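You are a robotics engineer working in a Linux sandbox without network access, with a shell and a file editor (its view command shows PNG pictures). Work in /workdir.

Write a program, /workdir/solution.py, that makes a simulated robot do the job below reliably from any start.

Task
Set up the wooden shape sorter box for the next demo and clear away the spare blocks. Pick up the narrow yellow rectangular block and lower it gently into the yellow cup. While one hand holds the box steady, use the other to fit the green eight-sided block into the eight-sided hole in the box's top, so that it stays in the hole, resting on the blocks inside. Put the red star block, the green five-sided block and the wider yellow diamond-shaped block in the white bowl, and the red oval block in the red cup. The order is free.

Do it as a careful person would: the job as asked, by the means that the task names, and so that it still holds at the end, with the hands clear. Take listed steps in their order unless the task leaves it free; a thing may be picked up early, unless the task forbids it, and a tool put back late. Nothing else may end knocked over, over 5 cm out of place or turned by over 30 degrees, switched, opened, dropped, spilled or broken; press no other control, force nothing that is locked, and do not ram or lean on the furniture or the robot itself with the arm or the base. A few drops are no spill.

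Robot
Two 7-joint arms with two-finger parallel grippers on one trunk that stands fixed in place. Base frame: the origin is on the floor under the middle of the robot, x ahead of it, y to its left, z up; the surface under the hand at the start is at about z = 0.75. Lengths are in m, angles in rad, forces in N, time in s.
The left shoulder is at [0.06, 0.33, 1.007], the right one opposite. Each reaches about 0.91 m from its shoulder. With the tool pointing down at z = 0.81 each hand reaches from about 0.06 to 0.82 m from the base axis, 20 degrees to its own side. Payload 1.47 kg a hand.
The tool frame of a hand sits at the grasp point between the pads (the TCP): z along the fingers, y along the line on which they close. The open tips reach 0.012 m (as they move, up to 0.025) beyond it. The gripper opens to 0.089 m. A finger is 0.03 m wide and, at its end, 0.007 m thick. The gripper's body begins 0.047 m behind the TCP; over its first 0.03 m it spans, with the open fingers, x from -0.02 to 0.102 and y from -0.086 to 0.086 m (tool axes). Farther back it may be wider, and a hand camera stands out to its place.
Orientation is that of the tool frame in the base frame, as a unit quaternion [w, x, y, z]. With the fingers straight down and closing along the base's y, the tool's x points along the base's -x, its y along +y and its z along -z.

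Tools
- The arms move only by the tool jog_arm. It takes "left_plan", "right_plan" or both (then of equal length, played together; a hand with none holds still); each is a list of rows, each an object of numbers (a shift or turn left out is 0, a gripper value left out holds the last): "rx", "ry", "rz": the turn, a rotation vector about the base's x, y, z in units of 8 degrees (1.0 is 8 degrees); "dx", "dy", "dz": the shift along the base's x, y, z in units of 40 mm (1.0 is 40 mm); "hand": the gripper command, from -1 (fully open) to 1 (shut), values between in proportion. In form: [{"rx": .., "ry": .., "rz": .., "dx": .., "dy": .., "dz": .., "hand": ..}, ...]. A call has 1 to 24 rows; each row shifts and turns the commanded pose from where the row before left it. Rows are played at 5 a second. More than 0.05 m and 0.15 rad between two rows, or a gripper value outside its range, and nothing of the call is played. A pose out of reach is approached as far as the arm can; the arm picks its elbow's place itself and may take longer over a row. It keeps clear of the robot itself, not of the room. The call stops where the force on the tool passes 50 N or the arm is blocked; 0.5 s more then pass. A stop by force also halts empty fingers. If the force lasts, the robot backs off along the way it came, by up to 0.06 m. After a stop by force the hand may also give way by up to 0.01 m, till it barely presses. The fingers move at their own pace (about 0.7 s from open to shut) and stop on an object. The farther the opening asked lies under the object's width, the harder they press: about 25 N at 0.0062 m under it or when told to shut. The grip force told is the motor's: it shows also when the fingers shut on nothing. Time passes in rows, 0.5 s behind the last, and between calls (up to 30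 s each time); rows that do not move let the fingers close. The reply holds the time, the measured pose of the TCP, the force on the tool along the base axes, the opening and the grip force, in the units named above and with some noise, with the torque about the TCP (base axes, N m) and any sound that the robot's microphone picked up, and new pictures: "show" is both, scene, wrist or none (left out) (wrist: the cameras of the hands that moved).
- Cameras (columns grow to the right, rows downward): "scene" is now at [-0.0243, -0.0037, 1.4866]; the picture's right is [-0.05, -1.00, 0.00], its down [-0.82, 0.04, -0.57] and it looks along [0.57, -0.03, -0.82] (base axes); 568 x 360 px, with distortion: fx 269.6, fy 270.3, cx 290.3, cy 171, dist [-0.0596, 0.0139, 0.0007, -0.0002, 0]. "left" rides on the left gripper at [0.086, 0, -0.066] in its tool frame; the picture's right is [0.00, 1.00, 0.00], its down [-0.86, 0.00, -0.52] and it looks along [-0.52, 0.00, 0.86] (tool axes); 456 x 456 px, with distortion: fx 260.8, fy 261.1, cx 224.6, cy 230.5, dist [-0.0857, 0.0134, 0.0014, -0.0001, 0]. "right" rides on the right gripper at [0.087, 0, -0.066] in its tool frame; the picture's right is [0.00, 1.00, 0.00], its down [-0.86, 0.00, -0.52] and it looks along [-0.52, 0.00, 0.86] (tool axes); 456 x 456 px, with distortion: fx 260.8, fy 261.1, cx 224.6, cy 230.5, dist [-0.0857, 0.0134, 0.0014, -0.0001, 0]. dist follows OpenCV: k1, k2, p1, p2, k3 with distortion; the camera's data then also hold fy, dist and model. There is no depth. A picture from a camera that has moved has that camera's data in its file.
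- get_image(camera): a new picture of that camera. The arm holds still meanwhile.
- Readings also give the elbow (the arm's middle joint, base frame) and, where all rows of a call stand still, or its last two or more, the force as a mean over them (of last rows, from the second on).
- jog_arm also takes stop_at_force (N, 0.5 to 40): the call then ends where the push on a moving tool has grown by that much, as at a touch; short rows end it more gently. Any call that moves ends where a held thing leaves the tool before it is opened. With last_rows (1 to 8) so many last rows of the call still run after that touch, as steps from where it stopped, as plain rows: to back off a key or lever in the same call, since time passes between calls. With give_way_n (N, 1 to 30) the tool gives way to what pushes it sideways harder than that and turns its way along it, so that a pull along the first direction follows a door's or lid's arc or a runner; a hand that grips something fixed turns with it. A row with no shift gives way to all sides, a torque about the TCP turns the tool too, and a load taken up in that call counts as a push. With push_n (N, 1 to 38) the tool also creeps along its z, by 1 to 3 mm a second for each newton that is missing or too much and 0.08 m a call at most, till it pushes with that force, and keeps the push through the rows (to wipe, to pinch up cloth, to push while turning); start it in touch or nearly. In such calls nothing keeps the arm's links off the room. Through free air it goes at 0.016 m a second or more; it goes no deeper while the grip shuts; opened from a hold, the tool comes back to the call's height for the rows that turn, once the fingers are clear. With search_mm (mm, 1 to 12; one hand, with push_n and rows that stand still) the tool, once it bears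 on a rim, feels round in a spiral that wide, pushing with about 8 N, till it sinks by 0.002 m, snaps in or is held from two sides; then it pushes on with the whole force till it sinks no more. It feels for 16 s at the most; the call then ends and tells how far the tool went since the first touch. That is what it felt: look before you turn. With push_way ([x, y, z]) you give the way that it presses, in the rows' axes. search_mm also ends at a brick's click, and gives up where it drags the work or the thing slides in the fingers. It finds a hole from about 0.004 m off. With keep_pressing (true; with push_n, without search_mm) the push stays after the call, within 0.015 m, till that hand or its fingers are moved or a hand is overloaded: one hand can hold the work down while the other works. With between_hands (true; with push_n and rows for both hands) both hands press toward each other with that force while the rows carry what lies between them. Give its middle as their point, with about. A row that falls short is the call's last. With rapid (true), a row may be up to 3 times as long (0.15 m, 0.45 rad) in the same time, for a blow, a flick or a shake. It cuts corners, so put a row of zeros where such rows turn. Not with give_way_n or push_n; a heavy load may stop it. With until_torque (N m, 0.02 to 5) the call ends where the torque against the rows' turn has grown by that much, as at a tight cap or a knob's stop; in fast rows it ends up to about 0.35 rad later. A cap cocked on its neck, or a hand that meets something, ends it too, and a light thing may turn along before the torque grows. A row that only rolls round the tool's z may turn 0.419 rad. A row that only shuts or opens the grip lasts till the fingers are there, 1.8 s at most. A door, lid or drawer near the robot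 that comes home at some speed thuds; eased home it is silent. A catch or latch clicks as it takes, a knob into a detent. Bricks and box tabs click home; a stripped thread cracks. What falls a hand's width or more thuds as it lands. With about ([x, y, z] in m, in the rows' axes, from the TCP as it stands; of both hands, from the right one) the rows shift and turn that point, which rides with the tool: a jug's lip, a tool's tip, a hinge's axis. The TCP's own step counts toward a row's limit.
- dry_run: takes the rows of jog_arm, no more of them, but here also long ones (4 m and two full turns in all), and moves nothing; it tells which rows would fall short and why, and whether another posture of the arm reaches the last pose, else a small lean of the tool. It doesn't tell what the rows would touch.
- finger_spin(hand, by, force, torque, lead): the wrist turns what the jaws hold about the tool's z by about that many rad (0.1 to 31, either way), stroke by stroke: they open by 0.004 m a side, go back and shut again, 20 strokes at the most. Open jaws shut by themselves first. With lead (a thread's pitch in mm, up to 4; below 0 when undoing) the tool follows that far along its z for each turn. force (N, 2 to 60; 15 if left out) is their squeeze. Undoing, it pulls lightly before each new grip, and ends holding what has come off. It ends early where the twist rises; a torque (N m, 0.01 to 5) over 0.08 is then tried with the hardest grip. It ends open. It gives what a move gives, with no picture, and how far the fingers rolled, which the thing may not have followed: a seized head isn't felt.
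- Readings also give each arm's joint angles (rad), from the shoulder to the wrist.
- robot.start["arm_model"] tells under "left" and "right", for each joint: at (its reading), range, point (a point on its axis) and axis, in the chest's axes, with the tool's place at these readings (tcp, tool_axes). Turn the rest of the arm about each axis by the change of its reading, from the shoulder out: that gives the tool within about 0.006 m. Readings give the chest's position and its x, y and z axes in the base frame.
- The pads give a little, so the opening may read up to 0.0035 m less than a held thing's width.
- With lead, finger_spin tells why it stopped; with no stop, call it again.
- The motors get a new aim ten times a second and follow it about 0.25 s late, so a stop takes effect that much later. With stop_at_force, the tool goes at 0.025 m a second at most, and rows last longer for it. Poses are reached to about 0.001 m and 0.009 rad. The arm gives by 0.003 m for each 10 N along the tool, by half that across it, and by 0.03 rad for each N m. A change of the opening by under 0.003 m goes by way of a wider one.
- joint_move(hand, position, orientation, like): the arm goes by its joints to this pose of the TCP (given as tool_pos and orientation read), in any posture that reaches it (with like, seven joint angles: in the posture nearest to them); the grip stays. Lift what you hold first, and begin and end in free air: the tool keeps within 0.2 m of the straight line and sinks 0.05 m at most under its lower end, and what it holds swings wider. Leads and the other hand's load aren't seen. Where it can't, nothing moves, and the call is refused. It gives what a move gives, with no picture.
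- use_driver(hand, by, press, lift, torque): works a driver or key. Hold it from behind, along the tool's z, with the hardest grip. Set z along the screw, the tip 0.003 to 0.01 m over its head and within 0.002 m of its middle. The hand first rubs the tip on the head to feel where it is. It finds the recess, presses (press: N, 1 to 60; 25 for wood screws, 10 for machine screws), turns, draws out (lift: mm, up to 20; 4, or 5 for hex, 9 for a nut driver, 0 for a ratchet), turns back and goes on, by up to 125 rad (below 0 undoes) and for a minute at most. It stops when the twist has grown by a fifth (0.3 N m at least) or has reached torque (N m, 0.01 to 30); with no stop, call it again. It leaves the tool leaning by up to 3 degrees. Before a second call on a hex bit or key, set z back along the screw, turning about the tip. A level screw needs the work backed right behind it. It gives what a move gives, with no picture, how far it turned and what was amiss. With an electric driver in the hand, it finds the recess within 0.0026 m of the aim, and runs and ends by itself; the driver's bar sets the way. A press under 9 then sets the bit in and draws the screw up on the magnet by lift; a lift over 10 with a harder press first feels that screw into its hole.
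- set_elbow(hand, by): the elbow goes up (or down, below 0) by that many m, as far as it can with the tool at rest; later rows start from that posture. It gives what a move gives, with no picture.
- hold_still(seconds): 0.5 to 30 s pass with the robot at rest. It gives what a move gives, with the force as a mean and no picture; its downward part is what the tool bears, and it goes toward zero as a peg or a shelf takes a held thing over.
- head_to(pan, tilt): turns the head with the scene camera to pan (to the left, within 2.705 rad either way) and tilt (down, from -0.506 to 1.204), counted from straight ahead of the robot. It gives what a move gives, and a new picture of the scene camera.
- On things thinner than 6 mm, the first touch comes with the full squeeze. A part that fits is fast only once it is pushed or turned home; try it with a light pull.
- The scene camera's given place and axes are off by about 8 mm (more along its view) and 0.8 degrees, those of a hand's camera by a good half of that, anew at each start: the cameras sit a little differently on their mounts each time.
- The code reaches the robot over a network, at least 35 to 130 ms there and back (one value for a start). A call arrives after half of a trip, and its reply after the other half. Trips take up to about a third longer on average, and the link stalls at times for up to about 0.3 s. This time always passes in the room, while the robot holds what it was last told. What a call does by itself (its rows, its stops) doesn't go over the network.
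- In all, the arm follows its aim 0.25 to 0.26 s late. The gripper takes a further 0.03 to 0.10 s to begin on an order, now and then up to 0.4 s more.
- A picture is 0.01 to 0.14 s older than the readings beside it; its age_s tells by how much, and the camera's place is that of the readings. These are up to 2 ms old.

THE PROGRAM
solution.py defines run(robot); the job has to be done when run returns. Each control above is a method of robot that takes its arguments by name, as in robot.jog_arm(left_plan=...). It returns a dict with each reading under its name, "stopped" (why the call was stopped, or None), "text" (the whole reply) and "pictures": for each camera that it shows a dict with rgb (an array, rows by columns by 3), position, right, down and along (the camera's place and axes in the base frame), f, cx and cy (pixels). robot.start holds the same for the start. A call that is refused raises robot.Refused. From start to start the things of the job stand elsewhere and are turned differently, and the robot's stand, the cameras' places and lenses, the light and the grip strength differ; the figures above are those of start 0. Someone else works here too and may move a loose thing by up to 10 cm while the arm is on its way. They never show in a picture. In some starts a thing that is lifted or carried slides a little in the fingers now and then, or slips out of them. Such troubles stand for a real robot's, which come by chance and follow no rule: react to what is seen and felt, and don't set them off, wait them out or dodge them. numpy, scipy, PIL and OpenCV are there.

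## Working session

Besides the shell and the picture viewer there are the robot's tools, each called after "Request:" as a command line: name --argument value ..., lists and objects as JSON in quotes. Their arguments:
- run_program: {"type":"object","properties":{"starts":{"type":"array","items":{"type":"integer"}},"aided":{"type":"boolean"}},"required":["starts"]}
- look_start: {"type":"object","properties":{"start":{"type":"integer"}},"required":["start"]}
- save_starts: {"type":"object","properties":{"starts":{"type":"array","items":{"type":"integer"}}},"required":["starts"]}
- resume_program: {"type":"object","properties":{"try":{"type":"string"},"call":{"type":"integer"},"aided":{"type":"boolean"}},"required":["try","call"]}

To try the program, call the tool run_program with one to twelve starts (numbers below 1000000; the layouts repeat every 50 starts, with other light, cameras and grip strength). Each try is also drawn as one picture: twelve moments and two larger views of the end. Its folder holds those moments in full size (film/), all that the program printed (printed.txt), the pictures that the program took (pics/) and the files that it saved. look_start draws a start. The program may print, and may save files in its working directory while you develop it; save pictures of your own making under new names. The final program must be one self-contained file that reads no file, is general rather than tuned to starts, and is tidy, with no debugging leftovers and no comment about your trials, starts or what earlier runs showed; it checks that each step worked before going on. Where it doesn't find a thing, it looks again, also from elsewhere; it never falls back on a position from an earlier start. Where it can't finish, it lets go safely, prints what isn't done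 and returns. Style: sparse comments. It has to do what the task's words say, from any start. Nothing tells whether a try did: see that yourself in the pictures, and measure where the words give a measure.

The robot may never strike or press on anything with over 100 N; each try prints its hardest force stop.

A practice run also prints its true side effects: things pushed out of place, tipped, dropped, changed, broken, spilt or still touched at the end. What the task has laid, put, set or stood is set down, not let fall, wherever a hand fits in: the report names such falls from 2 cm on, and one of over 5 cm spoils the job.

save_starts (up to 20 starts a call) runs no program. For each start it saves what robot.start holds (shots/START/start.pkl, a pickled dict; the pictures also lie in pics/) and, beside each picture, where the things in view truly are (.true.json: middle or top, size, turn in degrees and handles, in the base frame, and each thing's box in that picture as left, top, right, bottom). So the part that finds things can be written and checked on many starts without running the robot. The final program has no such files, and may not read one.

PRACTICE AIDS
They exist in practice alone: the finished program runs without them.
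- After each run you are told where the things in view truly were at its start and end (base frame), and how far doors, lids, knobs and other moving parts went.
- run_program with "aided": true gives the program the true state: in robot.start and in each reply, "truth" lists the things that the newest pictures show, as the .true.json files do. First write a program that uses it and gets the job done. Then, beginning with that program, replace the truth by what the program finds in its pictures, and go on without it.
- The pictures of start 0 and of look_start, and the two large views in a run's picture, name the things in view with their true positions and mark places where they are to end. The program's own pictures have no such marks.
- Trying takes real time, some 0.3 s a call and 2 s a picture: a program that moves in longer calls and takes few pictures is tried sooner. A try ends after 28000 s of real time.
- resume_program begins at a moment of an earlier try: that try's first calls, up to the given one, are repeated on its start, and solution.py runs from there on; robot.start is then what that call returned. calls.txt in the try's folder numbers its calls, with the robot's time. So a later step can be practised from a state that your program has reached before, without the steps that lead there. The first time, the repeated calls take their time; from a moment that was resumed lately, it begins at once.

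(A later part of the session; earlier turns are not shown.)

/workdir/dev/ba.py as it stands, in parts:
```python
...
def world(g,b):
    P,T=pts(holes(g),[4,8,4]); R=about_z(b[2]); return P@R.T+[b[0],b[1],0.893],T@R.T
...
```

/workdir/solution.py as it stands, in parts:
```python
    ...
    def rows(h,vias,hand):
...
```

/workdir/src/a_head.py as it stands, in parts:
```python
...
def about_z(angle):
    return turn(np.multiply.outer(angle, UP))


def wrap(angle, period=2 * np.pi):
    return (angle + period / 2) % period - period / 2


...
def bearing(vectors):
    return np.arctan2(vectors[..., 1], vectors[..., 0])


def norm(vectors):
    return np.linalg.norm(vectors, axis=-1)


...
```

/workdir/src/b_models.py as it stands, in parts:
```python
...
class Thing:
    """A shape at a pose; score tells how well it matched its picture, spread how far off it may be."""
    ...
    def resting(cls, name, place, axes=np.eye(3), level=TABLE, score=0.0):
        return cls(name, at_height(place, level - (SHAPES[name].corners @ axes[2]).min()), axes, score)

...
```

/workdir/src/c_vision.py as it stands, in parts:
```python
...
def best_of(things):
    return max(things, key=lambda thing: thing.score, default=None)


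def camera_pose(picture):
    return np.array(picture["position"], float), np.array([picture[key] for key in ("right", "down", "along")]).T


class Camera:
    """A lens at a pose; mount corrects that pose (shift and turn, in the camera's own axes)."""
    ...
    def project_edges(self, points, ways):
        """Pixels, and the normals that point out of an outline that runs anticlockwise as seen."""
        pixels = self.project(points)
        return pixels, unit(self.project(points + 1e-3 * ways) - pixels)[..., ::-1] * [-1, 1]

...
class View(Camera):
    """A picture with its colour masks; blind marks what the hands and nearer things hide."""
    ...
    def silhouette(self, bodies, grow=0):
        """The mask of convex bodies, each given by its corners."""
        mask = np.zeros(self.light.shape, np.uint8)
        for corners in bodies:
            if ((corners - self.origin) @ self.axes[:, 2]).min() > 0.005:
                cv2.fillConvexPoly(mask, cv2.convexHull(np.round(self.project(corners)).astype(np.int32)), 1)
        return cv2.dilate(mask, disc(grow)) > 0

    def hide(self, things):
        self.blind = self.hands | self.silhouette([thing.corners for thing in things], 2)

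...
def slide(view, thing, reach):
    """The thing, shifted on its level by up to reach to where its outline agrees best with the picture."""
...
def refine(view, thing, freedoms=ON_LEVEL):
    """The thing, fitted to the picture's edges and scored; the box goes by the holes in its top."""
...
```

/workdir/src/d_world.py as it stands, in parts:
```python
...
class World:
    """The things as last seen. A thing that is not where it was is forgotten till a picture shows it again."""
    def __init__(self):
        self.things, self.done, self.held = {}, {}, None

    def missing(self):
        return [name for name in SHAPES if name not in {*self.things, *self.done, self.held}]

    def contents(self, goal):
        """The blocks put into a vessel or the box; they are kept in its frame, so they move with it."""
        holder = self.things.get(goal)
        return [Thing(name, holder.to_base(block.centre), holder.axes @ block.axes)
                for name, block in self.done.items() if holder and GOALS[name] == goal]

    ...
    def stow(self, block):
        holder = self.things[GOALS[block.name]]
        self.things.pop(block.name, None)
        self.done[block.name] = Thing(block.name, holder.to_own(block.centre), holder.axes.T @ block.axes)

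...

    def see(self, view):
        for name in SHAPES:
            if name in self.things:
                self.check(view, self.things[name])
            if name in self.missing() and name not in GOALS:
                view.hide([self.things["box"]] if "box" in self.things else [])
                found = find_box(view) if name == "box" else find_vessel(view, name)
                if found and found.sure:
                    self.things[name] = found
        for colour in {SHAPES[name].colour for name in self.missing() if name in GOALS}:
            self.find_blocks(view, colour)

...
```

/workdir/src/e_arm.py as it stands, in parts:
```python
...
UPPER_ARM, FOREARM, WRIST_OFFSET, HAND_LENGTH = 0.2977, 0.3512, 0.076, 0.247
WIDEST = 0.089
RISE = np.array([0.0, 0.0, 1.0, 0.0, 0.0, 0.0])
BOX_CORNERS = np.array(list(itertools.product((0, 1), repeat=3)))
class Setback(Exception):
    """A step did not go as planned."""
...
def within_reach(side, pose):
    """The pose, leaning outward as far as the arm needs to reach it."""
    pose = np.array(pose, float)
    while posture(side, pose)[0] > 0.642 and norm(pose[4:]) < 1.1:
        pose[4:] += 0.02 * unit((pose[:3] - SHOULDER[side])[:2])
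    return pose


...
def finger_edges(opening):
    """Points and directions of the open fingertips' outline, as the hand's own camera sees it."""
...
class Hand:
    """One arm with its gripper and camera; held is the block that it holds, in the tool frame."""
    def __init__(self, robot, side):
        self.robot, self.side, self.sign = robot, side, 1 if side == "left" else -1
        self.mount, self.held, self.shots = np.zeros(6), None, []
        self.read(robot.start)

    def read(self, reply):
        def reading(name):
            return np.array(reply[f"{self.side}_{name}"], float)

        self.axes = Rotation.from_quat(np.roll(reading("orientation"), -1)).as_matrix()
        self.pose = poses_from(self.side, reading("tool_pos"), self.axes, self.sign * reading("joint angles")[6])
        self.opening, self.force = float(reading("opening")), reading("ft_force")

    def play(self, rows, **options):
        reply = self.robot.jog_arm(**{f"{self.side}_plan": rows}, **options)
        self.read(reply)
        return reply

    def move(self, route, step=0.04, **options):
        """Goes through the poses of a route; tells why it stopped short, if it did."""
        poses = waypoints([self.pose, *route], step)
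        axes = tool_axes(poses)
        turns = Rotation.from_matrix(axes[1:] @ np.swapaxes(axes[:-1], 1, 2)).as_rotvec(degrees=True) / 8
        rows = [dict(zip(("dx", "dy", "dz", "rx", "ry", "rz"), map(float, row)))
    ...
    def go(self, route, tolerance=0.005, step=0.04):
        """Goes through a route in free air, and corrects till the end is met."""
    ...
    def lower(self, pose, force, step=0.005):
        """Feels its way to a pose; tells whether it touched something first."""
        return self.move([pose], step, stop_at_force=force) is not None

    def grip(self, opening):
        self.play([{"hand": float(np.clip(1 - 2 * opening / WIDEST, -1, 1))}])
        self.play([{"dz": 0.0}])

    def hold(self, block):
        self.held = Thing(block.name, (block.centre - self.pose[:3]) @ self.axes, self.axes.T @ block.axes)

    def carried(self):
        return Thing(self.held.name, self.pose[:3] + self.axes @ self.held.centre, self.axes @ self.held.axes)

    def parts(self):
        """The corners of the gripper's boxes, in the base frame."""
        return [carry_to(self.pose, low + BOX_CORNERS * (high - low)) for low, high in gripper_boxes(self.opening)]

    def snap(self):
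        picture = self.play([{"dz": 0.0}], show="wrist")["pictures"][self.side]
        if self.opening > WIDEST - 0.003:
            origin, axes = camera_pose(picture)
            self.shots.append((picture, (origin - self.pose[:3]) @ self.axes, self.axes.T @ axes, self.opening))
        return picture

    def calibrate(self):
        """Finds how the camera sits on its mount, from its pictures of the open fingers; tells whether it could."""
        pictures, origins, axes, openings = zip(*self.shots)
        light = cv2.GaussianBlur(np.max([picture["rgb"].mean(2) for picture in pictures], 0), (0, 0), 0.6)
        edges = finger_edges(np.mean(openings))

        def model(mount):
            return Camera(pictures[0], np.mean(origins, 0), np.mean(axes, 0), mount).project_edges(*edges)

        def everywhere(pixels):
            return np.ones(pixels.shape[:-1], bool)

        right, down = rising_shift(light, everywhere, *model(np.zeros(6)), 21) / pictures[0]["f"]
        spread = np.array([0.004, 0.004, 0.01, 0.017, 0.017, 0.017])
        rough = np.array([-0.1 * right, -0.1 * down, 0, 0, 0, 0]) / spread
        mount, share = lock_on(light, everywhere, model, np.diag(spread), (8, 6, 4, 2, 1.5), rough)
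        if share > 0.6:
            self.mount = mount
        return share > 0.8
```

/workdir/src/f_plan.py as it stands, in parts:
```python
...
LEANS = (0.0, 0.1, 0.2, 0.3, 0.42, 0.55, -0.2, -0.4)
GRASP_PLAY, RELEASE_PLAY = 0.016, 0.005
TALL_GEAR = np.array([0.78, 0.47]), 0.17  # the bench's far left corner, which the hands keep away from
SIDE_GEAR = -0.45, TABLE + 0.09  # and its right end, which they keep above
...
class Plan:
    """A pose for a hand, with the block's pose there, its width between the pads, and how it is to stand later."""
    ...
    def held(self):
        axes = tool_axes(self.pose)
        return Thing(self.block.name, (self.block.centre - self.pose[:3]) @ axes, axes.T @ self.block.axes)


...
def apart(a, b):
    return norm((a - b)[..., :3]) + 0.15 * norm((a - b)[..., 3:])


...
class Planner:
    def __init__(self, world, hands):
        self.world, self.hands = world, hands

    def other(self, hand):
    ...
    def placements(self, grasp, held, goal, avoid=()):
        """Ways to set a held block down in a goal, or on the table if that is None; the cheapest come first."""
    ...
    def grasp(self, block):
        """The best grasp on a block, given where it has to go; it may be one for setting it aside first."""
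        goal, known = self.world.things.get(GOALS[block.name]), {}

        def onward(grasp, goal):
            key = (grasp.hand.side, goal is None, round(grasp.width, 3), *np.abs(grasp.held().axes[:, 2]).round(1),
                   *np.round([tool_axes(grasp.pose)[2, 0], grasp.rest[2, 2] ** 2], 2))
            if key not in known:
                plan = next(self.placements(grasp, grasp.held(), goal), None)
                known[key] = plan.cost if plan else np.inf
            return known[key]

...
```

```bash
cd /workdir && cat > src/g_job.py <<'EOF'


# ---------------------------------------------------------------- the job

PARKED = {"left": np.array([0.28, 0.5, 1.1, 0.5, 0, 0]), "right": np.array([0.28, -0.5, 1.1, -0.5, 0, 0])}
LOOKOUTS = {"left": [(0.42, 0.22, 1.12, 0, 0.3, 0), (0.58, 0.08, 1.12, 0, 0.3, 0), (0.58, 0.08, 1.1, 0, 0.65, 0)],
            "right": [(0.42, -0.24, 1.12, 0, 0.3, 0), (0.6, -0.26, 1.12, 0, 0.3, 0), (0.58, -0.2, 1.1, 0, 0.65, 0)]}
MORE_LOOKOUTS = {"left": [(0.33, 0.05, 1.05, 0, 0.3, 0), (0.45, 0.36, 1.05, -0.5, 0.3, -0.1),
                          (0.7, 0.12, 1.05, -0.4, 0.45, -0.1), (0.52, 0.0, 1.03, 0, 0.4, 0)],
                 "right": [(0.33, -0.12, 1.03, 0.3, 0.3, 0), (0.45, -0.45, 1.03, 0, 0.3, 0),
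                           (0.72, -0.38, 1.03, 0, 0.45, 0), (0.72, -0.1, 1.03, 0.3, 0.45, 0.1)]}


class Job:
    def __init__(self, robot):
        self.robot, self.world = robot, World()
        self.hands = [Hand(robot, "left"), Hand(robot, "right")]
        self.planner = Planner(self.world, self.hands)

    def run(self):
        for hand in self.hands:
            self.park(hand)
        for hand in self.hands:
            self.survey(hand)
        for name in list(GOALS) * 2:
            if name not in self.world.done:
                self.transfer(name)

    def finish(self):
        for hand in self.hands:
            try:
                if hand.held:
                    self.put_away(hand)
                self.park(hand)
            except (Setback, self.robot.Refused) as trouble:
                print(f"The {hand.side} hand could not be cleared: {trouble}.")
        for name, goal in GOALS.items():
            if name not in self.world.done:
                print(f"Not done: the {name} block is not in the {goal}.")

    # -------------------------------------------------------- moving and looking

    def travel(self, hand, goal, tolerance=0.005):
        goal = within_reach(hand.side, goal)
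        route = self.planner.route(hand, goal) if apart(hand.pose * (1 - RISE), goal * (1 - RISE)) > 0.02 else [goal]
        hand.go(route, tolerance, 0.03 if hand.held else 0.04)

    def rise(self, hand, height):
        hand.go([within_reach(hand.side, hand.pose + height * RISE)], step=0.02)

    def park(self, hand):
        if apart(hand.pose, PARKED[hand.side]) > 0.02:
            self.travel(hand, PARKED[hand.side], 0.015)

    def view(self, hand):
        """A new picture from a hand, which also tells how the hand holds its block."""
        view = View(hand.snap(), hand.mount)
        if hand.held:
            fit = fit_held(view, hand.carried(), hand.axes)
            if fit.sure:
                hand.hold(fit)
        other = self.planner.other(hand)
        bodies = hand.parts()[:8] + other.parts() + [each.carried().corners for each in self.hands if each.held]
        view.blind = view.hands = view.silhouette(bodies, 3)
        self.world.held = next((each.held.name for each in self.hands if each.held), None)
        return view

    def look(self, hand):
        view = self.view(hand)
        self.world.see(view)
        return view

    def survey(self, hand):
        """A first look over the bench, whose pictures also serve to calibrate the hand's camera."""
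        hand.grip(WIDEST)
        hand.shots = []
        for count, pose in enumerate(LOOKOUTS[hand.side] + MORE_LOOKOUTS[hand.side], 1):
            self.travel(hand, pose)
            hand.snap()
            if count >= len(LOOKOUTS[hand.side]) and hand.calibrate():
                break
        for picture, *_ in hand.shots:
            view = View(picture, hand.mount)
            view.blind = view.hands = view.silhouette(hand.parts_seen(picture), 3)
            self.world.see(view)
        self.park(hand)

    def search(self, name, near=None):
        """Looks for a thing, first round a given place and then all over the bench."""
        holding = [hand for hand in self.hands if hand.held]
        poses = [(hand, np.array(pose)) for table in (LOOKOUTS, MORE_LOOKOUTS) for hand in holding or self.hands
                 for pose in table[hand.side]]
        if near is not None:
            poses.sort(key=lambda entry: (norm(entry[1][:2] - near[:2]) > 0.25, entry[0].side))
            hand = (holding or sorted(self.hands, key=lambda each: norm(each.pose[:2] - near[:2])))[0]
            if norm(hand.pose[:2] - near[:2]) < 0.15:
                poses.insert(0, (hand, np.r_[hand.pose[:2], max(hand.pose[2], 1.03), hand.pose[3:]]))
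        for hand, pose in poses:
            if name not in self.world.missing():
                break
            self.park(self.planner.other(hand))
            self.travel(hand, pose)
            self.look(hand)

    def find(self, name):
        self.search(name, self.world.last_seen.get(name))
        if name not in self.world.things:
            raise Setback(f"the {name} was not found")
        return self.world.things[name]

    def approach(self, make_plan, heights):
        """Brings a hand down over its planned pose in stages, looking and planning anew at each."""
        stage, last = 0, None
        for _ in range(12):
            plan = make_plan()
            change = apart(plan.pose, last.pose) if last and last.hand is plan.hand else np.inf
            if change > 0.02:
                stage = 0
            elif stage == len(heights):
                if change < 0.005:
                    return plan
                stage -= 1
            self.park(self.planner.other(plan.hand))
            self.travel(plan.hand, plan.pose + heights[stage] * RISE)
            if not plan.hand.held:
                plan.hand.grip(plan.width + GRASP_PLAY)
            self.look(plan.hand)
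            stage, last = stage + 1, plan
        raise Setback("the target did not keep still")

    # -------------------------------------------------------- the steps

    def transfer(self, name):
        """Takes a block to its goal, by way of the table where one grasp won't do."""
        failures, grasp, tried = 0, None, []
        for _ in range(10):
            try:
                if not (grasp and grasp.hand.held):
                    grasp = self.pick(name)
                if grasp and not grasp.direct:
                    self.set_down(grasp, None, tried)
                elif grasp and name == "octagon":
                    self.fit(grasp)
                elif grasp:
                    self.set_down(grasp, GOALS[name], tried)
            except (Setback, self.robot.Refused) as trouble:
                print(f"{name}: {trouble}.")
                failures += 1
                if grasp and failures % 3 == 0:
                    grasp.direct = False
                self.regroup()
            if name in self.world.done or failures > 6:
                break
        for hand in self.hands:
            if hand.held:
                self.put_away(hand)

    def regroup(self):
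        """After a setback the hands draw clear, and whatever fell comes to rest."""
        for hand in sorted(self.hands, key=lambda each: each.held is None):
            if hand.pose[2] < 1.0:
                hand.move([within_reach(hand.side, hand.pose + 0.07 * RISE)], 0.01)
        self.robot.hold_still(seconds=2)
        self.world.held = next((each.held.name for each in self.hands if each.held), None)

    def put_away(self, hand):
        """Gets rid of a held block by setting it on the table."""
        grasp = Plan(hand, hand.pose, 0.0, width=hand.opening, rest=hand.rest)
        self.set_down(grasp, None, [])

    def pick(self, name):
        """Grasps a block and lifts it; gives the grasp, or None if the block turns out to be in its place."""
        def make_plan():
            for other in ("box", *VESSELS):
                self.search(other, self.world.last_seen.get(other))
            block, goal = self.find(name), self.find(GOALS[name])
            plan = self.planner.grasp(block)
            if not plan:
                raise Setback("no grasp has room")
            return plan

        grasp = self.approach(make_plan, (0.085, 0.03))
        hand = grasp.hand
        hand.go([grasp.pose + 0.025 * RISE], 0.0015)
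        if hand.lower(grasp.pose, 5) and hand.pose[2] > grasp.pose[2] + 0.003:
            raise Setback("the fingers met something")
        hand.grip(0.0)
        if not -0.009 < hand.opening - grasp.width < 0.004:
            hand.grip(max(hand.opening, grasp.width) + GRASP_PLAY)
            raise Setback("the fingers did not close on it")
        hand.hold(self.world.things.pop(name))
        hand.rest = grasp.rest
        self.rise(hand, 0.06)
        self.look(hand)
        return grasp

    def set_down(self, grasp, goal, tried):
        """Lowers the held block into a vessel, or onto the table if goal is None, and lets go."""
        hand, name = grasp.hand, grasp.block.name

        def make_plan():
            plan = next(self.planner.placements(grasp, hand.held, goal and self.find(goal), tried), None)
            if not plan:
                grasp.direct = False
                raise Setback("there is no room to set it down")
            return plan

        rim = SHAPES[goal].height if goal else 0.02
        plan = self.approach(make_plan, (rim + 0.06, rim + 0.012))
        hand.go([plan.pose + (rim + 0.008) * RISE], 0.001)
        for force in (4, 7):
            if not hand.lower(plan.pose + 0.008 * RISE, force):
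                hand.lower(plan.pose - 0.008 * RISE, 3, 0.0015)
            if hand.pose[2] < plan.pose[2] + 0.012:
                break
        else:
            tried.append(plan.block.centre)
            raise Setback("it met something on the way down")
        block = hand.release()
        if goal:
            self.world.stow(block)
        else:
            self.world.things[name] = Thing.resting(name, block.centre, plan.block.axes)
        self.rise(hand, rim + 0.055)
        view = self.look(hand)
        if goal:
            self.world.review(view, goal)

    def fit(self, grasp):
        """Seats the octagon in its hole while the other hand holds the box down."""
        hand, helper = grasp.hand, self.planner.other(grasp.hand)

        def fittings():
            plans = list(self.planner.placements(grasp, hand.held, self.find("box")))
            if not plans:
                grasp.direct = False
                raise Setback("the hole can't be reached with this grasp")
            return plans

        def same_fitting():
            plan = min(fittings(), key=lambda each: apart(each.pose, fitting.pose))
            if apart(plan.pose, fitting.pose) > 0.012:
                raise Setback("the box or the block has moved")
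            return plan

        self.park(helper)
        fitting = fittings()[0]
        for _ in range(5):
            self.travel(hand, fitting.pose + 0.09 * RISE)
            self.look(hand)
            last, pair = fitting, self.planner.steadying(fittings())
            if not pair:
                grasp.direct = False
                raise Setback("the hands have no room together")
            fitting, steadying = pair
            if apart(fitting.pose, last.pose) < 0.015:
                break
        helper.grip(0.0)
        self.travel(helper, steadying.pose + 0.025 * RISE, 0.002)
        self.look(hand)
        fitting = same_fitting()
        self.press(helper, steadying.pose)
        entry = BOX_TOP - fitting.block.bottom
        for height in (0.035, 0.01):
            hand.go([fitting.pose + (entry + height) * RISE], 0.002, 0.015)
            self.look(hand)
            fitting = same_fitting()
        hand.go([fitting.pose + (entry + 0.004) * RISE], 0.0005)
        if hand.lower(fitting.pose, 4, 0.002) and hand.pose[2] > fitting.pose[2] + 0.004:
            hand.play([{"dz": 0.0}], push_n=8, push_way=[0, 0, -1], search_mm=5)
            if hand.pose[2] > fitting.pose[2] + 0.005:
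                raise Setback("it did not go into the hole")
            hand.move([hand.pose + 0.003 * RISE])
        hand.release()
        self.world.stow(Thing.resting("octagon", fitting.block.centre, fitting.block.axes, SEAT))
        self.rise(hand, 0.06)
        self.world.review(self.look(hand), "box")
        self.rise(helper, 0.03)
        self.park(helper)

    def press(self, hand, pose):
        """Bears down on the box's top, and keeps doing so."""
        if not hand.lower(pose - 0.008 * RISE, 4, 0.002) or abs(hand.pose[2] - pose[2]) > 0.008:
            raise Setback("the box's top was not where it was seen")
        hand.play([{"dz": 0.0}] * 6, push_n=10, push_way=[0, 0, -1], keep_pressing=True)


def run(robot):
    job = Job(robot)
    try:
        job.run()
    except (Setback, robot.Refused) as trouble:
        print(f"Stopped: {trouble}.")
    job.finish()
EOF
python - <<'EOF'
s=open('/workdir/src/e_arm.py').read()
s=s.replace('''        self.read(reply)
        return reply
''','''        self.read(reply)
        if self.held and reply["stopped"]:
            self.read(self.robot.hold_still(seconds=0.5))
        if self.held and self.opening < 0.015:
            self.held = None
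            raise Setback("it slipped out of the fingers")
        return reply
''')
s=s.replace('''        self.play([{"hand": float(np.clip(1 - 2 * opening / WIDEST, -1, 1))}])
        self.play([{"dz": 0.0}])
''','''        if abs(opening - self.opening) > 0.002:
            self.play([{"hand": float(np.clip(1 - 2 * opening / WIDEST, -1, 1))}])
            self.play([{"dz": 0.0}])

    def release(self):
        """Opens just enough to let go; gives the block as it then stands."""
        block, self.held = self.carried(), None
        self.grip(max(np.ptp(block.corners @ self.axes[:, 1]), self.opening + 0.001) + RELEASE_PLAY)
        return block
''')
s=s.replace("WIDEST = 0.089\n","WIDEST, GRASP_PLAY, RELEASE_PLAY = 0.089, 0.016, 0.005\n")
s=s.replace("self.mount, self.held, self.shots = np.zeros(6), None, []","self.mount, self.held, self.rest = np.zeros(6), None, None")
a=s.index("    def snap(self):"); b=s.index("        light = cv2.GaussianBlur(np.max")
s=s[:a]+'''    def snap(self):
        return self.play([{"dz": 0.0}], show="wrist")["pictures"][self.side]

    def calibrate(self, shots):
        """Finds how the camera sits on its mount, from pictures of the open fingers; tells whether it could."""
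        pictures = [picture for picture, _ in shots]
        origin, axes = camera_pose(pictures[-1])
'''+s[b:]
s=s.replace("edges = finger_edges(np.mean(openings))","edges = finger_edges(self.opening)")
s=s.replace("Camera(pictures[0], np.mean(origins, 0), np.mean(axes, 0), mount)","Camera(pictures[0], (origin - self.pose[:3]) @ self.axes, self.axes.T @ axes, mount)")
s=s.replace('''    def calibrate(self, shots):''','''    def calibrate(self, pictures):''').replace("        pictures = [picture for picture, _ in shots]\n","")
s=s.replace('''            return Camera(pictures[0], (origin - self.pose[:3]) @ self.axes, self.axes.T @ axes, mount).project_edges(*edges)''','''            camera = Camera(pictures[0], (origin - self.pose[:3]) @ self.axes, self.axes.T @ axes, mount)
            return camera.project_edges(*edges)''')
open('/workdir/src/e_arm.py','w').write(s)
s=open('/workdir/src/f_plan.py').read()
s=s.replace("GRASP_PLAY, RELEASE_PLAY = 0.016, 0.005\n","")
s=s.replace('''        goal, known = self.world.things.get(GOALS[block.name]), {}
''','''        goal = self.world.things[GOALS[block.name]]
        known = self.known.setdefault((block.name, len(self.world.done), *(goal.centre // 0.02)), {})
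''').replace("        self.world, self.hands = world, hands\n","        self.world, self.hands, self.known = world, hands, {}\n")
open('/workdir/src/f_plan.py','w').write(s)
s=open('/workdir/src/g_job.py').read()
a=s.index("        hand.shots = []"); b=s.index("        self.park(hand)\n\n    def search")
s=s[:a]+'''        pictures, parts = [], []
        for pose in LOOKOUTS[hand.side] + MORE_LOOKOUTS[hand.side]:
            self.travel(hand, pose)
            pictures.append(hand.snap())
            parts.append(hand.parts()[:8])
            if len(pictures) >= len(LOOKOUTS[hand.side]) and hand.calibrate(pictures):
                break
        for picture, fingers in zip(pictures, parts):
            self.world.see(View(picture, hand.mount, fingers))
'''+s[b:]
open('/workdir/src/g_job.py','w').write(s)
s=open('/workdir/src/d_world.py').read()
s=s.replace("self.things, self.done, self.held = {}, {}, None","self.things, self.done, self.held, self.last_seen = {}, {}, None, {}")
s=s.replace("    def see(self, view):\n","    def see(self, view):\n        self.last_seen.update({name: thing.centre for name, thing in self.things.items()})\n")
s+='''
    def review(self, view, goal):
        """Checks the blocks that were put into a goal, and notes where those in the bowl have come to rest."""
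        for block in self.contents(goal):
            view.hide([])
            fit = best_of(refine(view, start, TILTING) for start in (block, slide(view, block, 0.012)))
            if fit.sure and goal == "bowl":
                self.stow(fit)
'''
open('/workdir/src/d_world.py','w').write(s)
EOF
cat > dev/harness.py <<'EOF'


# ======== dev harness
import pickle as _pk, time as _time, traceback as _tb, builtins as _bi, zlib as _zl
_LOG=[]; _TXT=open('log.txt','w'); _T={}; _S={'n':0,'t':0}
np.set_printoptions(precision=3,suppress=True,linewidth=200)
def _say(*a): _bi.print(f"[{_S['n']} t{_S['t']:.0f} c{_time.process_time():.0f}]",*a,file=_TXT,flush=True)
def print(*a): _say('PRINT',*a); _bi.print(_S['n'],*a)
def _pack(t): return None if t is None else (t.name,t.centre,t.axes,t.score,t.spread)
class _Robot:
    def __init__(s,r): s.r=r; s.start=r.start; s.Refused=r.Refused; s.note(r.start)
    def note(s,rep):
        _S['t']=rep.get('time',_S['t'])
        if rep.get('truth'):
            _S['truth']={t['name']+('_top' if 'top' in t else ''):t for t in rep['truth']}; _T.update(_S['truth'])
    def __getattr__(s,name):
        def call(**k):
            _S['n']+=1; rep=getattr(s.r,name)(**k); s.note(rep)
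            h='left' if 'left_plan' in k or k.get('hand')=='left' else 'right'
            o={a:b for a,b in k.items() if not a.endswith('_plan')}; rows=k.get(h+'_plan',[])
            if h+'_tool_pos' in rep: _say('   ',name,h[0],len(rows),o or '',rows[0] if rows and 'hand' in rows[0] else '','pos',rep[h+'_tool_pos'],'f',rep[h+'_ft_force'],'w',rep[h+'_opening'],rep[h+'_grip_force'],'J',np.round(rep[h+'_joint angles'],1),'el',rep[h+'_elbow'][2],('STOP '+str(rep['stopped'])) if rep.get('stopped') else '')
            extra=[l for l in rep.get('text','').split('\n') if l and not l.startswith(('left_','right_','time','chest','head','truth'))]
            if extra and not k.get('show') or any('sound' in l or 'heard' in l for l in extra): _say('      text:',' / '.join(extra)[:400])
            return rep
        return call
_TN={'box':'shape sorter box','yellow cup':'cup yellow_top','red cup':'cup red_top','bowl':'bowl_top'}
def _desc(t):
    o=f'{t.name} {np.round(t.centre,3)} {"" if t.upright else "LYING "}s{t.score:.2f} sp{t.spread*1000:.0f}'
    tr=_S.get('truth',{}).get(_TN.get(t.name,t.name+' block'))
    if tr:
        c=np.array(tr.get('centre',tr.get('top')),float)
        if t.name in('star','pentagon'): c-=about_z(np.radians(tr['yaw']))[:,1]*.002
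        e=(t.centre-c)*1000; p=t.shape.period or 2*np.pi
        o+=f" ERR {np.round(e[:2] if 'top' in tr else e,1)}"+('' if 'top' in tr else f" {np.degrees(wrap(bearing(t.axes[:,0])-np.radians(tr['yaw']),p)):.0f} tilt {np.degrees(np.arccos(min(1,abs(t.axes[2,2])))):.0f}/{tr.get('tilt')}")
    return o
def _wrap(cls,name,fn):
    old=getattr(cls,name); setattr(cls,name,lambda *a,**k: fn(old,*a,**k))
def _init(old,v,picture,mount,parts=()):
    old(v,picture,mount,parts); v.pic,v.mount=picture,mount
_wrap(View,'__init__',_init)
def _see(old,w,v):
    before=dict(w.things); done=dict(w.done); old(w,v)
    for n in SHAPES:
        if w.things.get(n) is not before.get(n): _say('  see',len(_LOG),_desc(w.things[n]) if n in w.things else n+' LOST')
    pic=dict(v.pic); pic['rgb']=cv2.imencode('.png',pic['rgb'])[1]
    _LOG.append(dict(n=_S['n'],pic=pic,mount=v.mount,hands=np.packbits(v.hands),before=[_pack(t) for t in before.values()],after=[_pack(t) for t in w.things.values()],done=[_pack(t) for t in done.values()],held=w.held,inhand=_S.pop('inhand',None),truth=_S.get('truth'),all=dict(_T)))
_wrap(World,'see',_see)
_fit_held=fit_held
def fit_held(view,block,tool):
    f=_fit_held(view,block,tool); _S['inhand']=(_pack(block),_pack(f),tool)
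    _say('  held',len(_LOG),_desc(f),'moved',np.round((f.centre-block.centre)@tool*1000,1),np.round(Rotation.from_matrix(f.axes@block.axes.T).as_rotvec(degrees=True)@tool,1)); return f
def _step(name):
    def f(old,j,*a,**k):
        _say('==',name,[x for x in a if isinstance(x,str)]); return old(j,*a,**k)
    return f
for _n in('survey','transfer','pick','set_down','fit','press','regroup','finish','put_away'): _wrap(Job,_n,_step(_n))
def _travel(old,j,h,goal,*a):
    _say(' travel',h.side,np.array(goal)); return old(j,h,goal,*a)
_wrap(Job,'travel',_travel)
def _cal(old,h,p):
    r=old(h,p); _say(' calibrate',h.side,r,h.mount*1000); return r
_wrap(Hand,'calibrate',_cal)
def _grasp(old,p,b):
    g=old(p,b); _say(' grasp',b.name,*((g.hand.side,g.pose,'cost',round(g.cost,1),'direct',g.direct,'w',round(g.width,4)) if g else ['NONE'])); return g
_wrap(Planner,'grasp',_grasp)
def _lower(old,h,pose,*a):
    r=old(h,pose,*a); _say(' lower',a,r,'miss',np.round((h.pose-pose)*1000,1)); return r
_wrap(Hand,'lower',_lower)
def _review(old,w,v,goal):
    r=old(w,v,goal); _say(' review',goal,r,[_desc(b) for b in w.contents(goal)]); return r
_wrap(World,'review',_review)
_run=run
def run(robot):
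    try: _run(_Robot(robot))
    except Exception: print(_tb.format_exc()[-700:])
    _say('END'); _pk.dump(_LOG,open('log.pkl','wb'))
EOF
cat > build.sh <<'EOF'
#!/bin/bash
cd /workdir; cat src/[a-y]_*.py > solution.py
[ "$1" = dev ] && cat dev/harness.py >> solution.py
python -m py_compile solution.py && rm -rf __pycache__ && wc -l solution.py
EOF
chmod +x build.sh; ./build.sh dev
```

```text
1438 solution.py
```

Request:
run_program --starts '[0]' --aided true

```text
start 0: the program ran to its end; ended at 1376 s after 704 calls; force stops 0; side effects: block octagon is still touched; picture: runs/005_start0/film.png
truly, at the start (base frame, m): rectangle block middle [0.572, 0.199, 0.913], turned 89.0 degrees; cup yellow top [0.754, 0.095, 0.754], turned 77.0 degrees; shape sorter box middle [0.548, 0.154, 0.821], turned 105.0 degrees; octagon block middle [0.419, 0.263, 0.77], turned -121.0 degrees; octagon hole top [0.586, 0.135, 0.886], turned 105.0 degrees; star block middle [0.352, 0.132, 0.77], turned -105.0 degrees; bowl top [0.453, -0.363, 0.757], turned 168.0 degrees; pentagon block middle [0.363, -0.008, 0.77], turned -133.0 degrees; diamond block middle [0.402, -0.103, 0.77], turned -57.0 degrees; oval block middle [0.576, -0.105, 0.77], turned -136.0 degrees; sliding lid middle [0.563, 0.095, 0.829], slid to -0.0 (shut 0.0, open 0.12); trapezoid block middle [0.517, 0.107, 0.779], turned -75.0 degrees; bowl middle [0.453, -0.363, 0.778], turned 168.0 degrees; clover block middle [0.593, 0.139, 0.839], turned -165.0 degrees
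truly, at the end (base frame, m): rectangle block middle [0.754, 0.095, 0.774], turned 90.0 degrees; cup yellow top [0.755, 0.095, 0.754], turned 78.0 degrees; shape sorter box middle [0.548, 0.154, 0.821], turned 105.0 degrees; octagon block middle [0.587, 0.136, 0.978], turned 105.0 degrees; octagon hole top [0.586, 0.135, 0.886], turned 105.0 degrees; star block middle [0.467, -0.362, 0.778], turned 153.0 degrees; bowl top [0.455, -0.365, 0.757], turned 165.0 degrees; pentagon block middle [0.44, -0.375, 0.78], turned -142.0 degrees; diamond block middle [0.402, -0.103, 0.77], turned -57.0 degrees; oval block middle [0.694, -0.063, 0.774], turned -60.0 degrees; clover block middle [0.593, 0.139, 0.839], turned -165.0 degrees; sliding lid middle [0.563, 0.095, 0.829], slid to -0.0 (shut 0.0, open 0.12); parallelogram block middle [0.581, 0.193, 0.779], turned 109.0 degrees; trapezoid block middle [0.517, 0.107, 0.779], turned -75.0 degrees; triangle block middle [0.498, 0.178, 0.779], turned 139.0 degrees; nesting cup middle [0.755, 0.095, 0.78], turned 78.0 degrees
truly, parts that move: sliding lid slides from 0 (shut) to 120 (open) mm: -0 at the start, -0 to -0 on the way, -0 at the end
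57 rectangle: the target did not keep still.
119 oval: the target did not keep still.
145 oval: the target did not keep still.
171 oval: the target did not keep still.
238 diamond: the target did not keep still.
264 diamond: the target did not keep still.
290 diamond: the target did not keep still.
316 diamond: the target did not keep still.
342 diamond: the target did not keep still.
368 diamond: the target did not keep still.
394 diamond: the target did not keep still.
448 pentagon: it met something on the way down.
466 pentagon: it met something on the way down.
477 pentagon: it met something on the way down.
522 pentagon: it met something on the way down.
539 pentagon: it met something on the way down.
583 octagon: the right arm fell short.
594 octagon: the right arm fell short.
605 octagon: the right arm fell short.
644 octagon: the right arm fell short.
655 octagon: the right arm fell short.
666 octagon: the right arm fell short.
703 octagon: the right arm fell short.
704 ^
  File "solution.py", line 1237, in put_away
    self.set_down(grasp, None, [])
    ~~~~~~~~~~~~~^^^^^^^^^^^^^^^^^
  File "solution.py", line 1399, in <lambda>
    old=getattr(cls,name); setattr(cls,name,lambda *a,**k: fn(old,*a,**k))
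                                                           ~~^^^^^^^^^^^^
  File "solution.py", line 1416, in f
    _say('==',name,[x for x in a if isinstance(x,str)]); return old(j,*a,**k)
                                                                ~~~^^^^^^^^^^
  File "solution.py", line 1267, in set_down
    hand, name = grasp.hand, grasp.block.name
                             ^^^^^^^^^^^^^^^^
AttributeError: 'NoneType' object has no attribute 'name'
```

```bash
cd /workdir && wc -l src/*.py; grep -v "^\[[0-9]* t[0-9]* c[0-9]*\]     " runs/005_start0/log.txt | cut -c1-170 | head -90; sed -n 5,12p runs/005_start0/log.txt | cut -c1-400
```

```text
   66 src/a_head.py
  127 src/b_models.py
  318 src/c_vision.py
  126 src/d_world.py
  218 src/e_arm.py
  214 src/f_plan.py
  293 src/g_job.py
 1362 total
[0 t0 c1]  travel left [0.28 0.5  1.1  0.5  0.   0.  ]
[1 t6 c1]  travel right [ 0.28 -0.5   1.1  -0.5   0.    0.  ]
[3 t13 c1] == survey []
[3 t13 c1]  travel left [0.42 0.22 1.12 0.   0.3  0.  ]
[5 t17 c1]  travel left [0.58 0.08 1.12 0.   0.3  0.  ]
[7 t20 c1]  travel left [0.58 0.08 1.1  0.   0.65 0.  ]
[9 t23 c1]  calibrate left False [0. 0. 0. 0. 0. 0.]
[9 t23 c1]  travel left [0.33 0.05 1.05 0.   0.3  0.  ]
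[11 t26 c1]  calibrate left False [0. 0. 0. 0. 0. 0.]
[11 t26 c1]  travel left [ 0.45  0.36  1.05 -0.5   0.3  -0.1 ]
[13 t30 c1]  calibrate left True [ 1.445 -1.015  6.042 11.557  8.083  2.763]
[13 t30 c5]   see 0 box [0.547 0.154 0.822] s0.97 sp8 ERR [-0.9  0.3  0.5] -0 tilt 0/0
[13 t30 c5]   see 0 red cup [ 0.694 -0.062  0.781] s1.04 sp11
[13 t30 c5]   see 0 rectangle [0.571 0.198 0.913] s0.61 sp6 ERR [-0.8 -1.1  0. ] -1 tilt 0/0
[13 t30 c5]   see 0 oval [ 0.576 -0.105  0.77 ] s0.87 sp11 ERR [-0.2 -0.4  0. ] -1 tilt 0/0
[13 t30 c5]   see 0 diamond [ 0.402 -0.103  0.77 ] s0.63 sp11 ERR [-0.2 -0.4  0. ] -1 tilt 0/0
[13 t30 c5]   see 0 star [0.35  0.132 0.77 ] s0.53 sp9 ERR [-0.2 -0.4  0. ] 1 tilt 0/0
[13 t30 c5]   see 0 pentagon [ 0.362 -0.008  0.77 ] s0.65 sp10 ERR [ 0.6 -1.2  0. ] 1 tilt 0/0
[13 t30 c5]   see 0 octagon [0.419 0.262 0.77 ] s0.57 sp9 ERR [-0.4 -1.2  0. ] -4 tilt 0/0
[13 t30 c6]   see 1 box [0.548 0.153 0.822] s0.96 sp8 ERR [-0.2 -0.7  0.5] -0 tilt 0/0
[13 t30 c6]   see 1 yellow cup [0.754 0.093 0.78 ] s1.01 sp9 ERR [ 0.1 -1.5]
[13 t30 c6]   see 1 red cup [ 0.694 -0.062  0.781] s1.02 sp9
[13 t30 c6]   see 1 rectangle [0.572 0.197 0.913] s0.60 sp6 ERR [-0.1 -1.6  0. ] -1 tilt 0/0
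[13 t30 c6]   see 1 oval [ 0.576 -0.106  0.77 ] s0.78 sp9 ERR [ 0.2 -0.5  0. ] -2 tilt 0/0
[13 t30 c6]   see 1 diamond [ 0.402 -0.104  0.77 ] s0.55 sp11 ERR [ 0.2 -1.4  0. ] -1 tilt 0/0
[13 t30 c6]   see 1 star [0.35  0.131 0.77 ] s0.57 sp11 ERR [-0.3 -1.2  0. ] 0 tilt 0/0
[13 t30 c6]   see 1 pentagon [ 0.362 -0.008  0.77 ] s0.71 sp10 ERR [ 0.  -1.5  0. ] 0 tilt 0/0
[13 t30 c7]   see 2 box [0.548 0.154 0.822] s0.96 sp8 ERR [-0.2 -0.2  0.5] -0 tilt 0/0
[13 t30 c7]   see 2 yellow cup [0.753 0.094 0.78 ] s0.99 sp9 ERR [-1.  -0.5]
[13 t30 c7]   see 2 red cup [ 0.694 -0.062  0.781] s1.01 sp9
[13 t30 c7]   see 2 rectangle [0.572 0.198 0.913] s0.51 sp6 ERR [-0. -1.  0.] -0 tilt 0/0
[13 t30 c7]   see 2 oval [ 0.576 -0.105  0.77 ] s0.71 sp9 ERR [-0.3  0.1  0. ] -2 tilt 0/0
[13 t30 c7]   see 2 star [0.35  0.132 0.77 ] s0.59 sp10 ERR [-0.1 -0.2  0. ] 0 tilt 0/0
[13 t30 c7]   see 2 pentagon [ 0.361 -0.007  0.77 ] s0.64 sp10 ERR [-0.1 -0.8  0. ] 1 tilt 0/0
[13 t30 c7]   see 3 box [0.546 0.154 0.822] s0.94 sp7 ERR [-2.2 -0.3  0.5] 0 tilt 0/0
[13 t30 c7]   see 3 oval [ 0.575 -0.105  0.77 ] s0.71 sp9 ERR [-1.2  0.1  0. ] 0 tilt 0/0
[13 t30 c7]   see 3 diamond [ 0.402 -0.103  0.77 ] s0.74 sp8 ERR [-0.3 -0.1  0. ] 1 tilt 0/0
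[13 t30 c7]   see 3 star [0.349 0.132 0.77 ] s0.57 sp7 ERR [-0.7 -0.5  0. ] 0 tilt 0/0
[13 t30 c7]   see 3 pentagon [ 0.362 -0.008  0.77 ] s0.75 sp7 ERR [-0.  -0.9  0. ] -1 tilt 0/0
[13 t30 c7]   see 3 octagon [0.418 0.261 0.77 ] s0.75 sp8 ERR [-1.  -1.9  0. ] -2 tilt 0/0
[13 t30 c7]   see 4 box [0.547 0.155 0.822] s0.79 sp7 ERR [-0.8  1.5  0.5] 0 tilt 0/0
[13 t30 c7]   see 4 rectangle [0.571 0.199 0.913] s0.55 sp5 ERR [-0.5  0.1  0. ] 1 tilt 0/0
[13 t30 c7]   see 4 star [0.349 0.133 0.77 ] s0.59 sp9 ERR [-0.6  0.6  0. ] -0 tilt 0/0
[13 t30 c7]   see 4 octagon [0.419 0.263 0.77 ] s0.64 sp8 ERR [-0.3  0.2  0. ] -2 tilt 0/0
[13 t30 c7]  travel left [0.28 0.5  1.1  0.5  0.   0.  ]
[14 t40 c7] == survey []
[14 t40 c7]  travel right [ 0.42 -0.24  1.12  0.    0.3   0.  ]
[16 t43 c7]  travel right [ 0.6  -0.26  1.12  0.    0.3   0.  ]
[18 t46 c7]  travel right [ 0.58 -0.2   1.1   0.    0.65  0.  ]
[20 t49 c7]  calibrate right True [ 1.314  5.756 -3.607 -0.011 -2.653 -1.911]
[20 t49 c8]   see 5 bowl [ 0.45  -0.362  0.778] s1.11 sp9 ERR [-3.5  1.5]
[20 t49 c8]   see 5 red cup [ 0.688 -0.063  0.781] s1.04 sp10 ERR [-6.6 -1.3]
[20 t49 c8]   see 5 oval [ 0.571 -0.106  0.77 ] s0.77 sp9 ERR [-5.5 -0.9  0. ] 1 tilt 0/0
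[20 t49 c8]   see 5 diamond [ 0.398 -0.103  0.77 ] s0.58 sp9 ERR [-4.3 -0.3  0. ] 1 tilt 0/0
[20 t49 c8]   see 6 bowl [ 0.451 -0.361  0.778] s1.02 sp10 ERR [-1.6  1.6]
[20 t49 c8]   see 6 red cup [ 0.69  -0.063  0.781] s1.07 sp10 ERR [-4.8 -1.4]
[20 t49 c8]   see 6 oval [ 0.572 -0.105  0.77 ] s0.73 sp10 ERR [-4.3 -0.2  0. ] 1 tilt 0/0
[20 t49 c8]   see 6 diamond [ 0.397 -0.102  0.77 ] s0.61 sp11 ERR [-4.6  0.5  0. ] -4 tilt 0/0
[20 t49 c8]   see 7 bowl [ 0.451 -0.361  0.778] s1.09 sp10 ERR [-2.4  2.1]
[20 t49 c8]   see 7 yellow cup [0.749 0.093 0.78 ] s1.05 sp11 ERR [-4.9 -2.3]
[20 t49 c8]   see 7 red cup [ 0.691 -0.063  0.781] s1.05 sp9 ERR [-4.1 -0.6]
[20 t49 c8]   see 7 oval [ 0.573 -0.105  0.77 ] s0.71 sp9 ERR [-3.4 -0.3  0. ] -0 tilt 0/0
[20 t49 c8]   see 7 diamond [ 0.398 -0.103  0.77 ] s0.71 sp10 ERR [-3.5  0.   0. ] -2 tilt 0/0
[20 t49 c8]  travel right [ 0.28 -0.5   1.1  -0.5   0.    0.  ]
[21 t53 c8] == transfer ['rectangle']
[21 t53 c8] == pick ['rectangle']
[21 t53 c9]  grasp rectangle left [0.57  0.199 0.941 0.001 0.2   0.   ] cost 5.3 direct True w 0.023
[21 t53 c9]  travel left [0.57  0.199 1.026 0.001 0.2   0.   ]
[25 t60 c11]   see 8 box [0.548 0.154 0.822] s0.91 sp6 ERR [-0.1  0.3  0.5] -0 tilt 0/0
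[25 t60 c11]   see 8 yellow cup [0.753 0.095 0.78 ] s1.00 sp7 ERR [-1.   0.3]
[25 t60 c11]   see 8 red cup [ 0.695 -0.061  0.781] s1.06 sp8 ERR [-0.1  0.5]
[25 t60 c11]   see 8 rectangle [0.572 0.198 0.913] s0.63 sp4 ERR [ 0.5 -1.   0. ] -0 tilt 0/0
[25 t60 c11]   see 8 oval [ 0.576 -0.105  0.77 ] s0.81 sp9 ERR [ 0.3 -0.5  0. ] -2 tilt 0/0
[25 t60 c11]   see 8 diamond [ 0.403 -0.103  0.77 ] s0.54 sp10 ERR [ 0.9 -0.2  0. ] -1 tilt 0/0
[25 t60 c11]  grasp rectangle left [ 0.571  0.198  0.941 -0.018  0.2   -0.004] cost 5.3 direct True w 0.023
[25 t60 c11]  travel left [ 0.571  0.198  0.971 -0.018  0.2   -0.004]
[27 t64 c11]   see 9 box [0.548 0.154 0.822] s0.90 sp5 ERR [0.  0.2 0.5] -0 tilt 0/0
[27 t64 c11]   see 9 yellow cup [0.753 0.095 0.78 ] s1.00 sp6 ERR [-1.2  0.5]
[27 t64 c11]   see 9 rectangle [0.573 0.198 0.913] s0.59 sp3 ERR [ 1.1 -0.9  0. ] -0 tilt 0/0
[27 t64 c11]   see 9 diamond [ 0.402 -0.104  0.77 ] s0.57 sp9 ERR [ 0.2 -1.4  0. ] -1 tilt 0/0
[27 t64 c11]   see 9 pentagon [ 0.362 -0.008  0.77 ] s0.71 sp9 ERR [ 0.3 -1.1  0. ] -1 tilt 0/0
[27 t64 c11]  grasp rectangle left [ 0.571  0.198  0.941 -0.02   0.2   -0.004] cost 5.1 direct True w 0.023
[29 t67 c11]  lower (5,) False miss [ 2.  -0.3 -0.5  0.4  4.3  0. ]
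[33 t71 c12]   held 10 rectangle [0.571 0.198 0.971] s0.73 sp3 ERR [-1.1 -0.4 -1.6] 0 tilt 1/0 moved [-2.3  0.7  0.8] [-0.5 -0.5 -0.4]
[33 t71 c12]   see 10 box [0.548 0.154 0.822] s0.99 sp6 ERR [-0.2  0.2  0.5] -0 tilt 0/0
[33 t71 c12]   see 10 yellow cup [0.753 0.095 0.78 ] s0.99 sp7 ERR [-1.2  0.3]
[33 t71 c12]   see 10 red cup [ 0.695 -0.061  0.781] s1.05 sp8 ERR [-0.3  0.5]
[33 t71 c12]   see 10 diamond [ 0.403 -0.103  0.77 ] s0.58 sp10 ERR [ 0.6 -0.4  0. ] -1 tilt 0/0
[33 t71 c12]   see 10 pentagon [ 0.361 -0.008  0.77 ] s0.75 sp9 ERR [-0.1 -1.4  0. ] -2 tilt 0/0
[33 t71 c12] == set_down ['yellow cup']
[2 t11 c1]     jog_arm r 24   pos [0.2995, -0.419, 1.1096] f [-1.4, -0.3, 0.1] w 0.0888 0.1 J [-0.  -0.8 -0.2  2.2 -0.1  1.6 -0.4] el 1.2526 
[2 t11 c1]       text: right joints allow a turn about the tool's z of: [5.411, -4.189]
[3 t13 c1]     jog_arm r 8   pos [0.279, -0.4984, 1.0989] f [0.5, -0.3, 0.1] w 0.0888 0.0 J [-0.3 -0.7 -0.2  2.2 -0.2  1.6  0. ] el 1.2619 
[3 t13 c1]       text: right joints allow a turn about the tool's z of: [4.712, -4.538]
[3 t13 c1] == survey []
[3 t13 c1]  travel left [0.42 0.22 1.12 0.   0.3  0.  ]
[4 t16 c1]     jog_arm l 11   pos [0.4206, 0.2227, 1.118] f [0.1, -0.4, 0.1] w 0.0887 0.0 J [ 0.2 -0.6  0.1  2.2 -0.   1.2  0.3] el 1.281 
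[4 t16 c1]       text: left joints allow a turn about the tool's z of: [4.363, -3.665]
```

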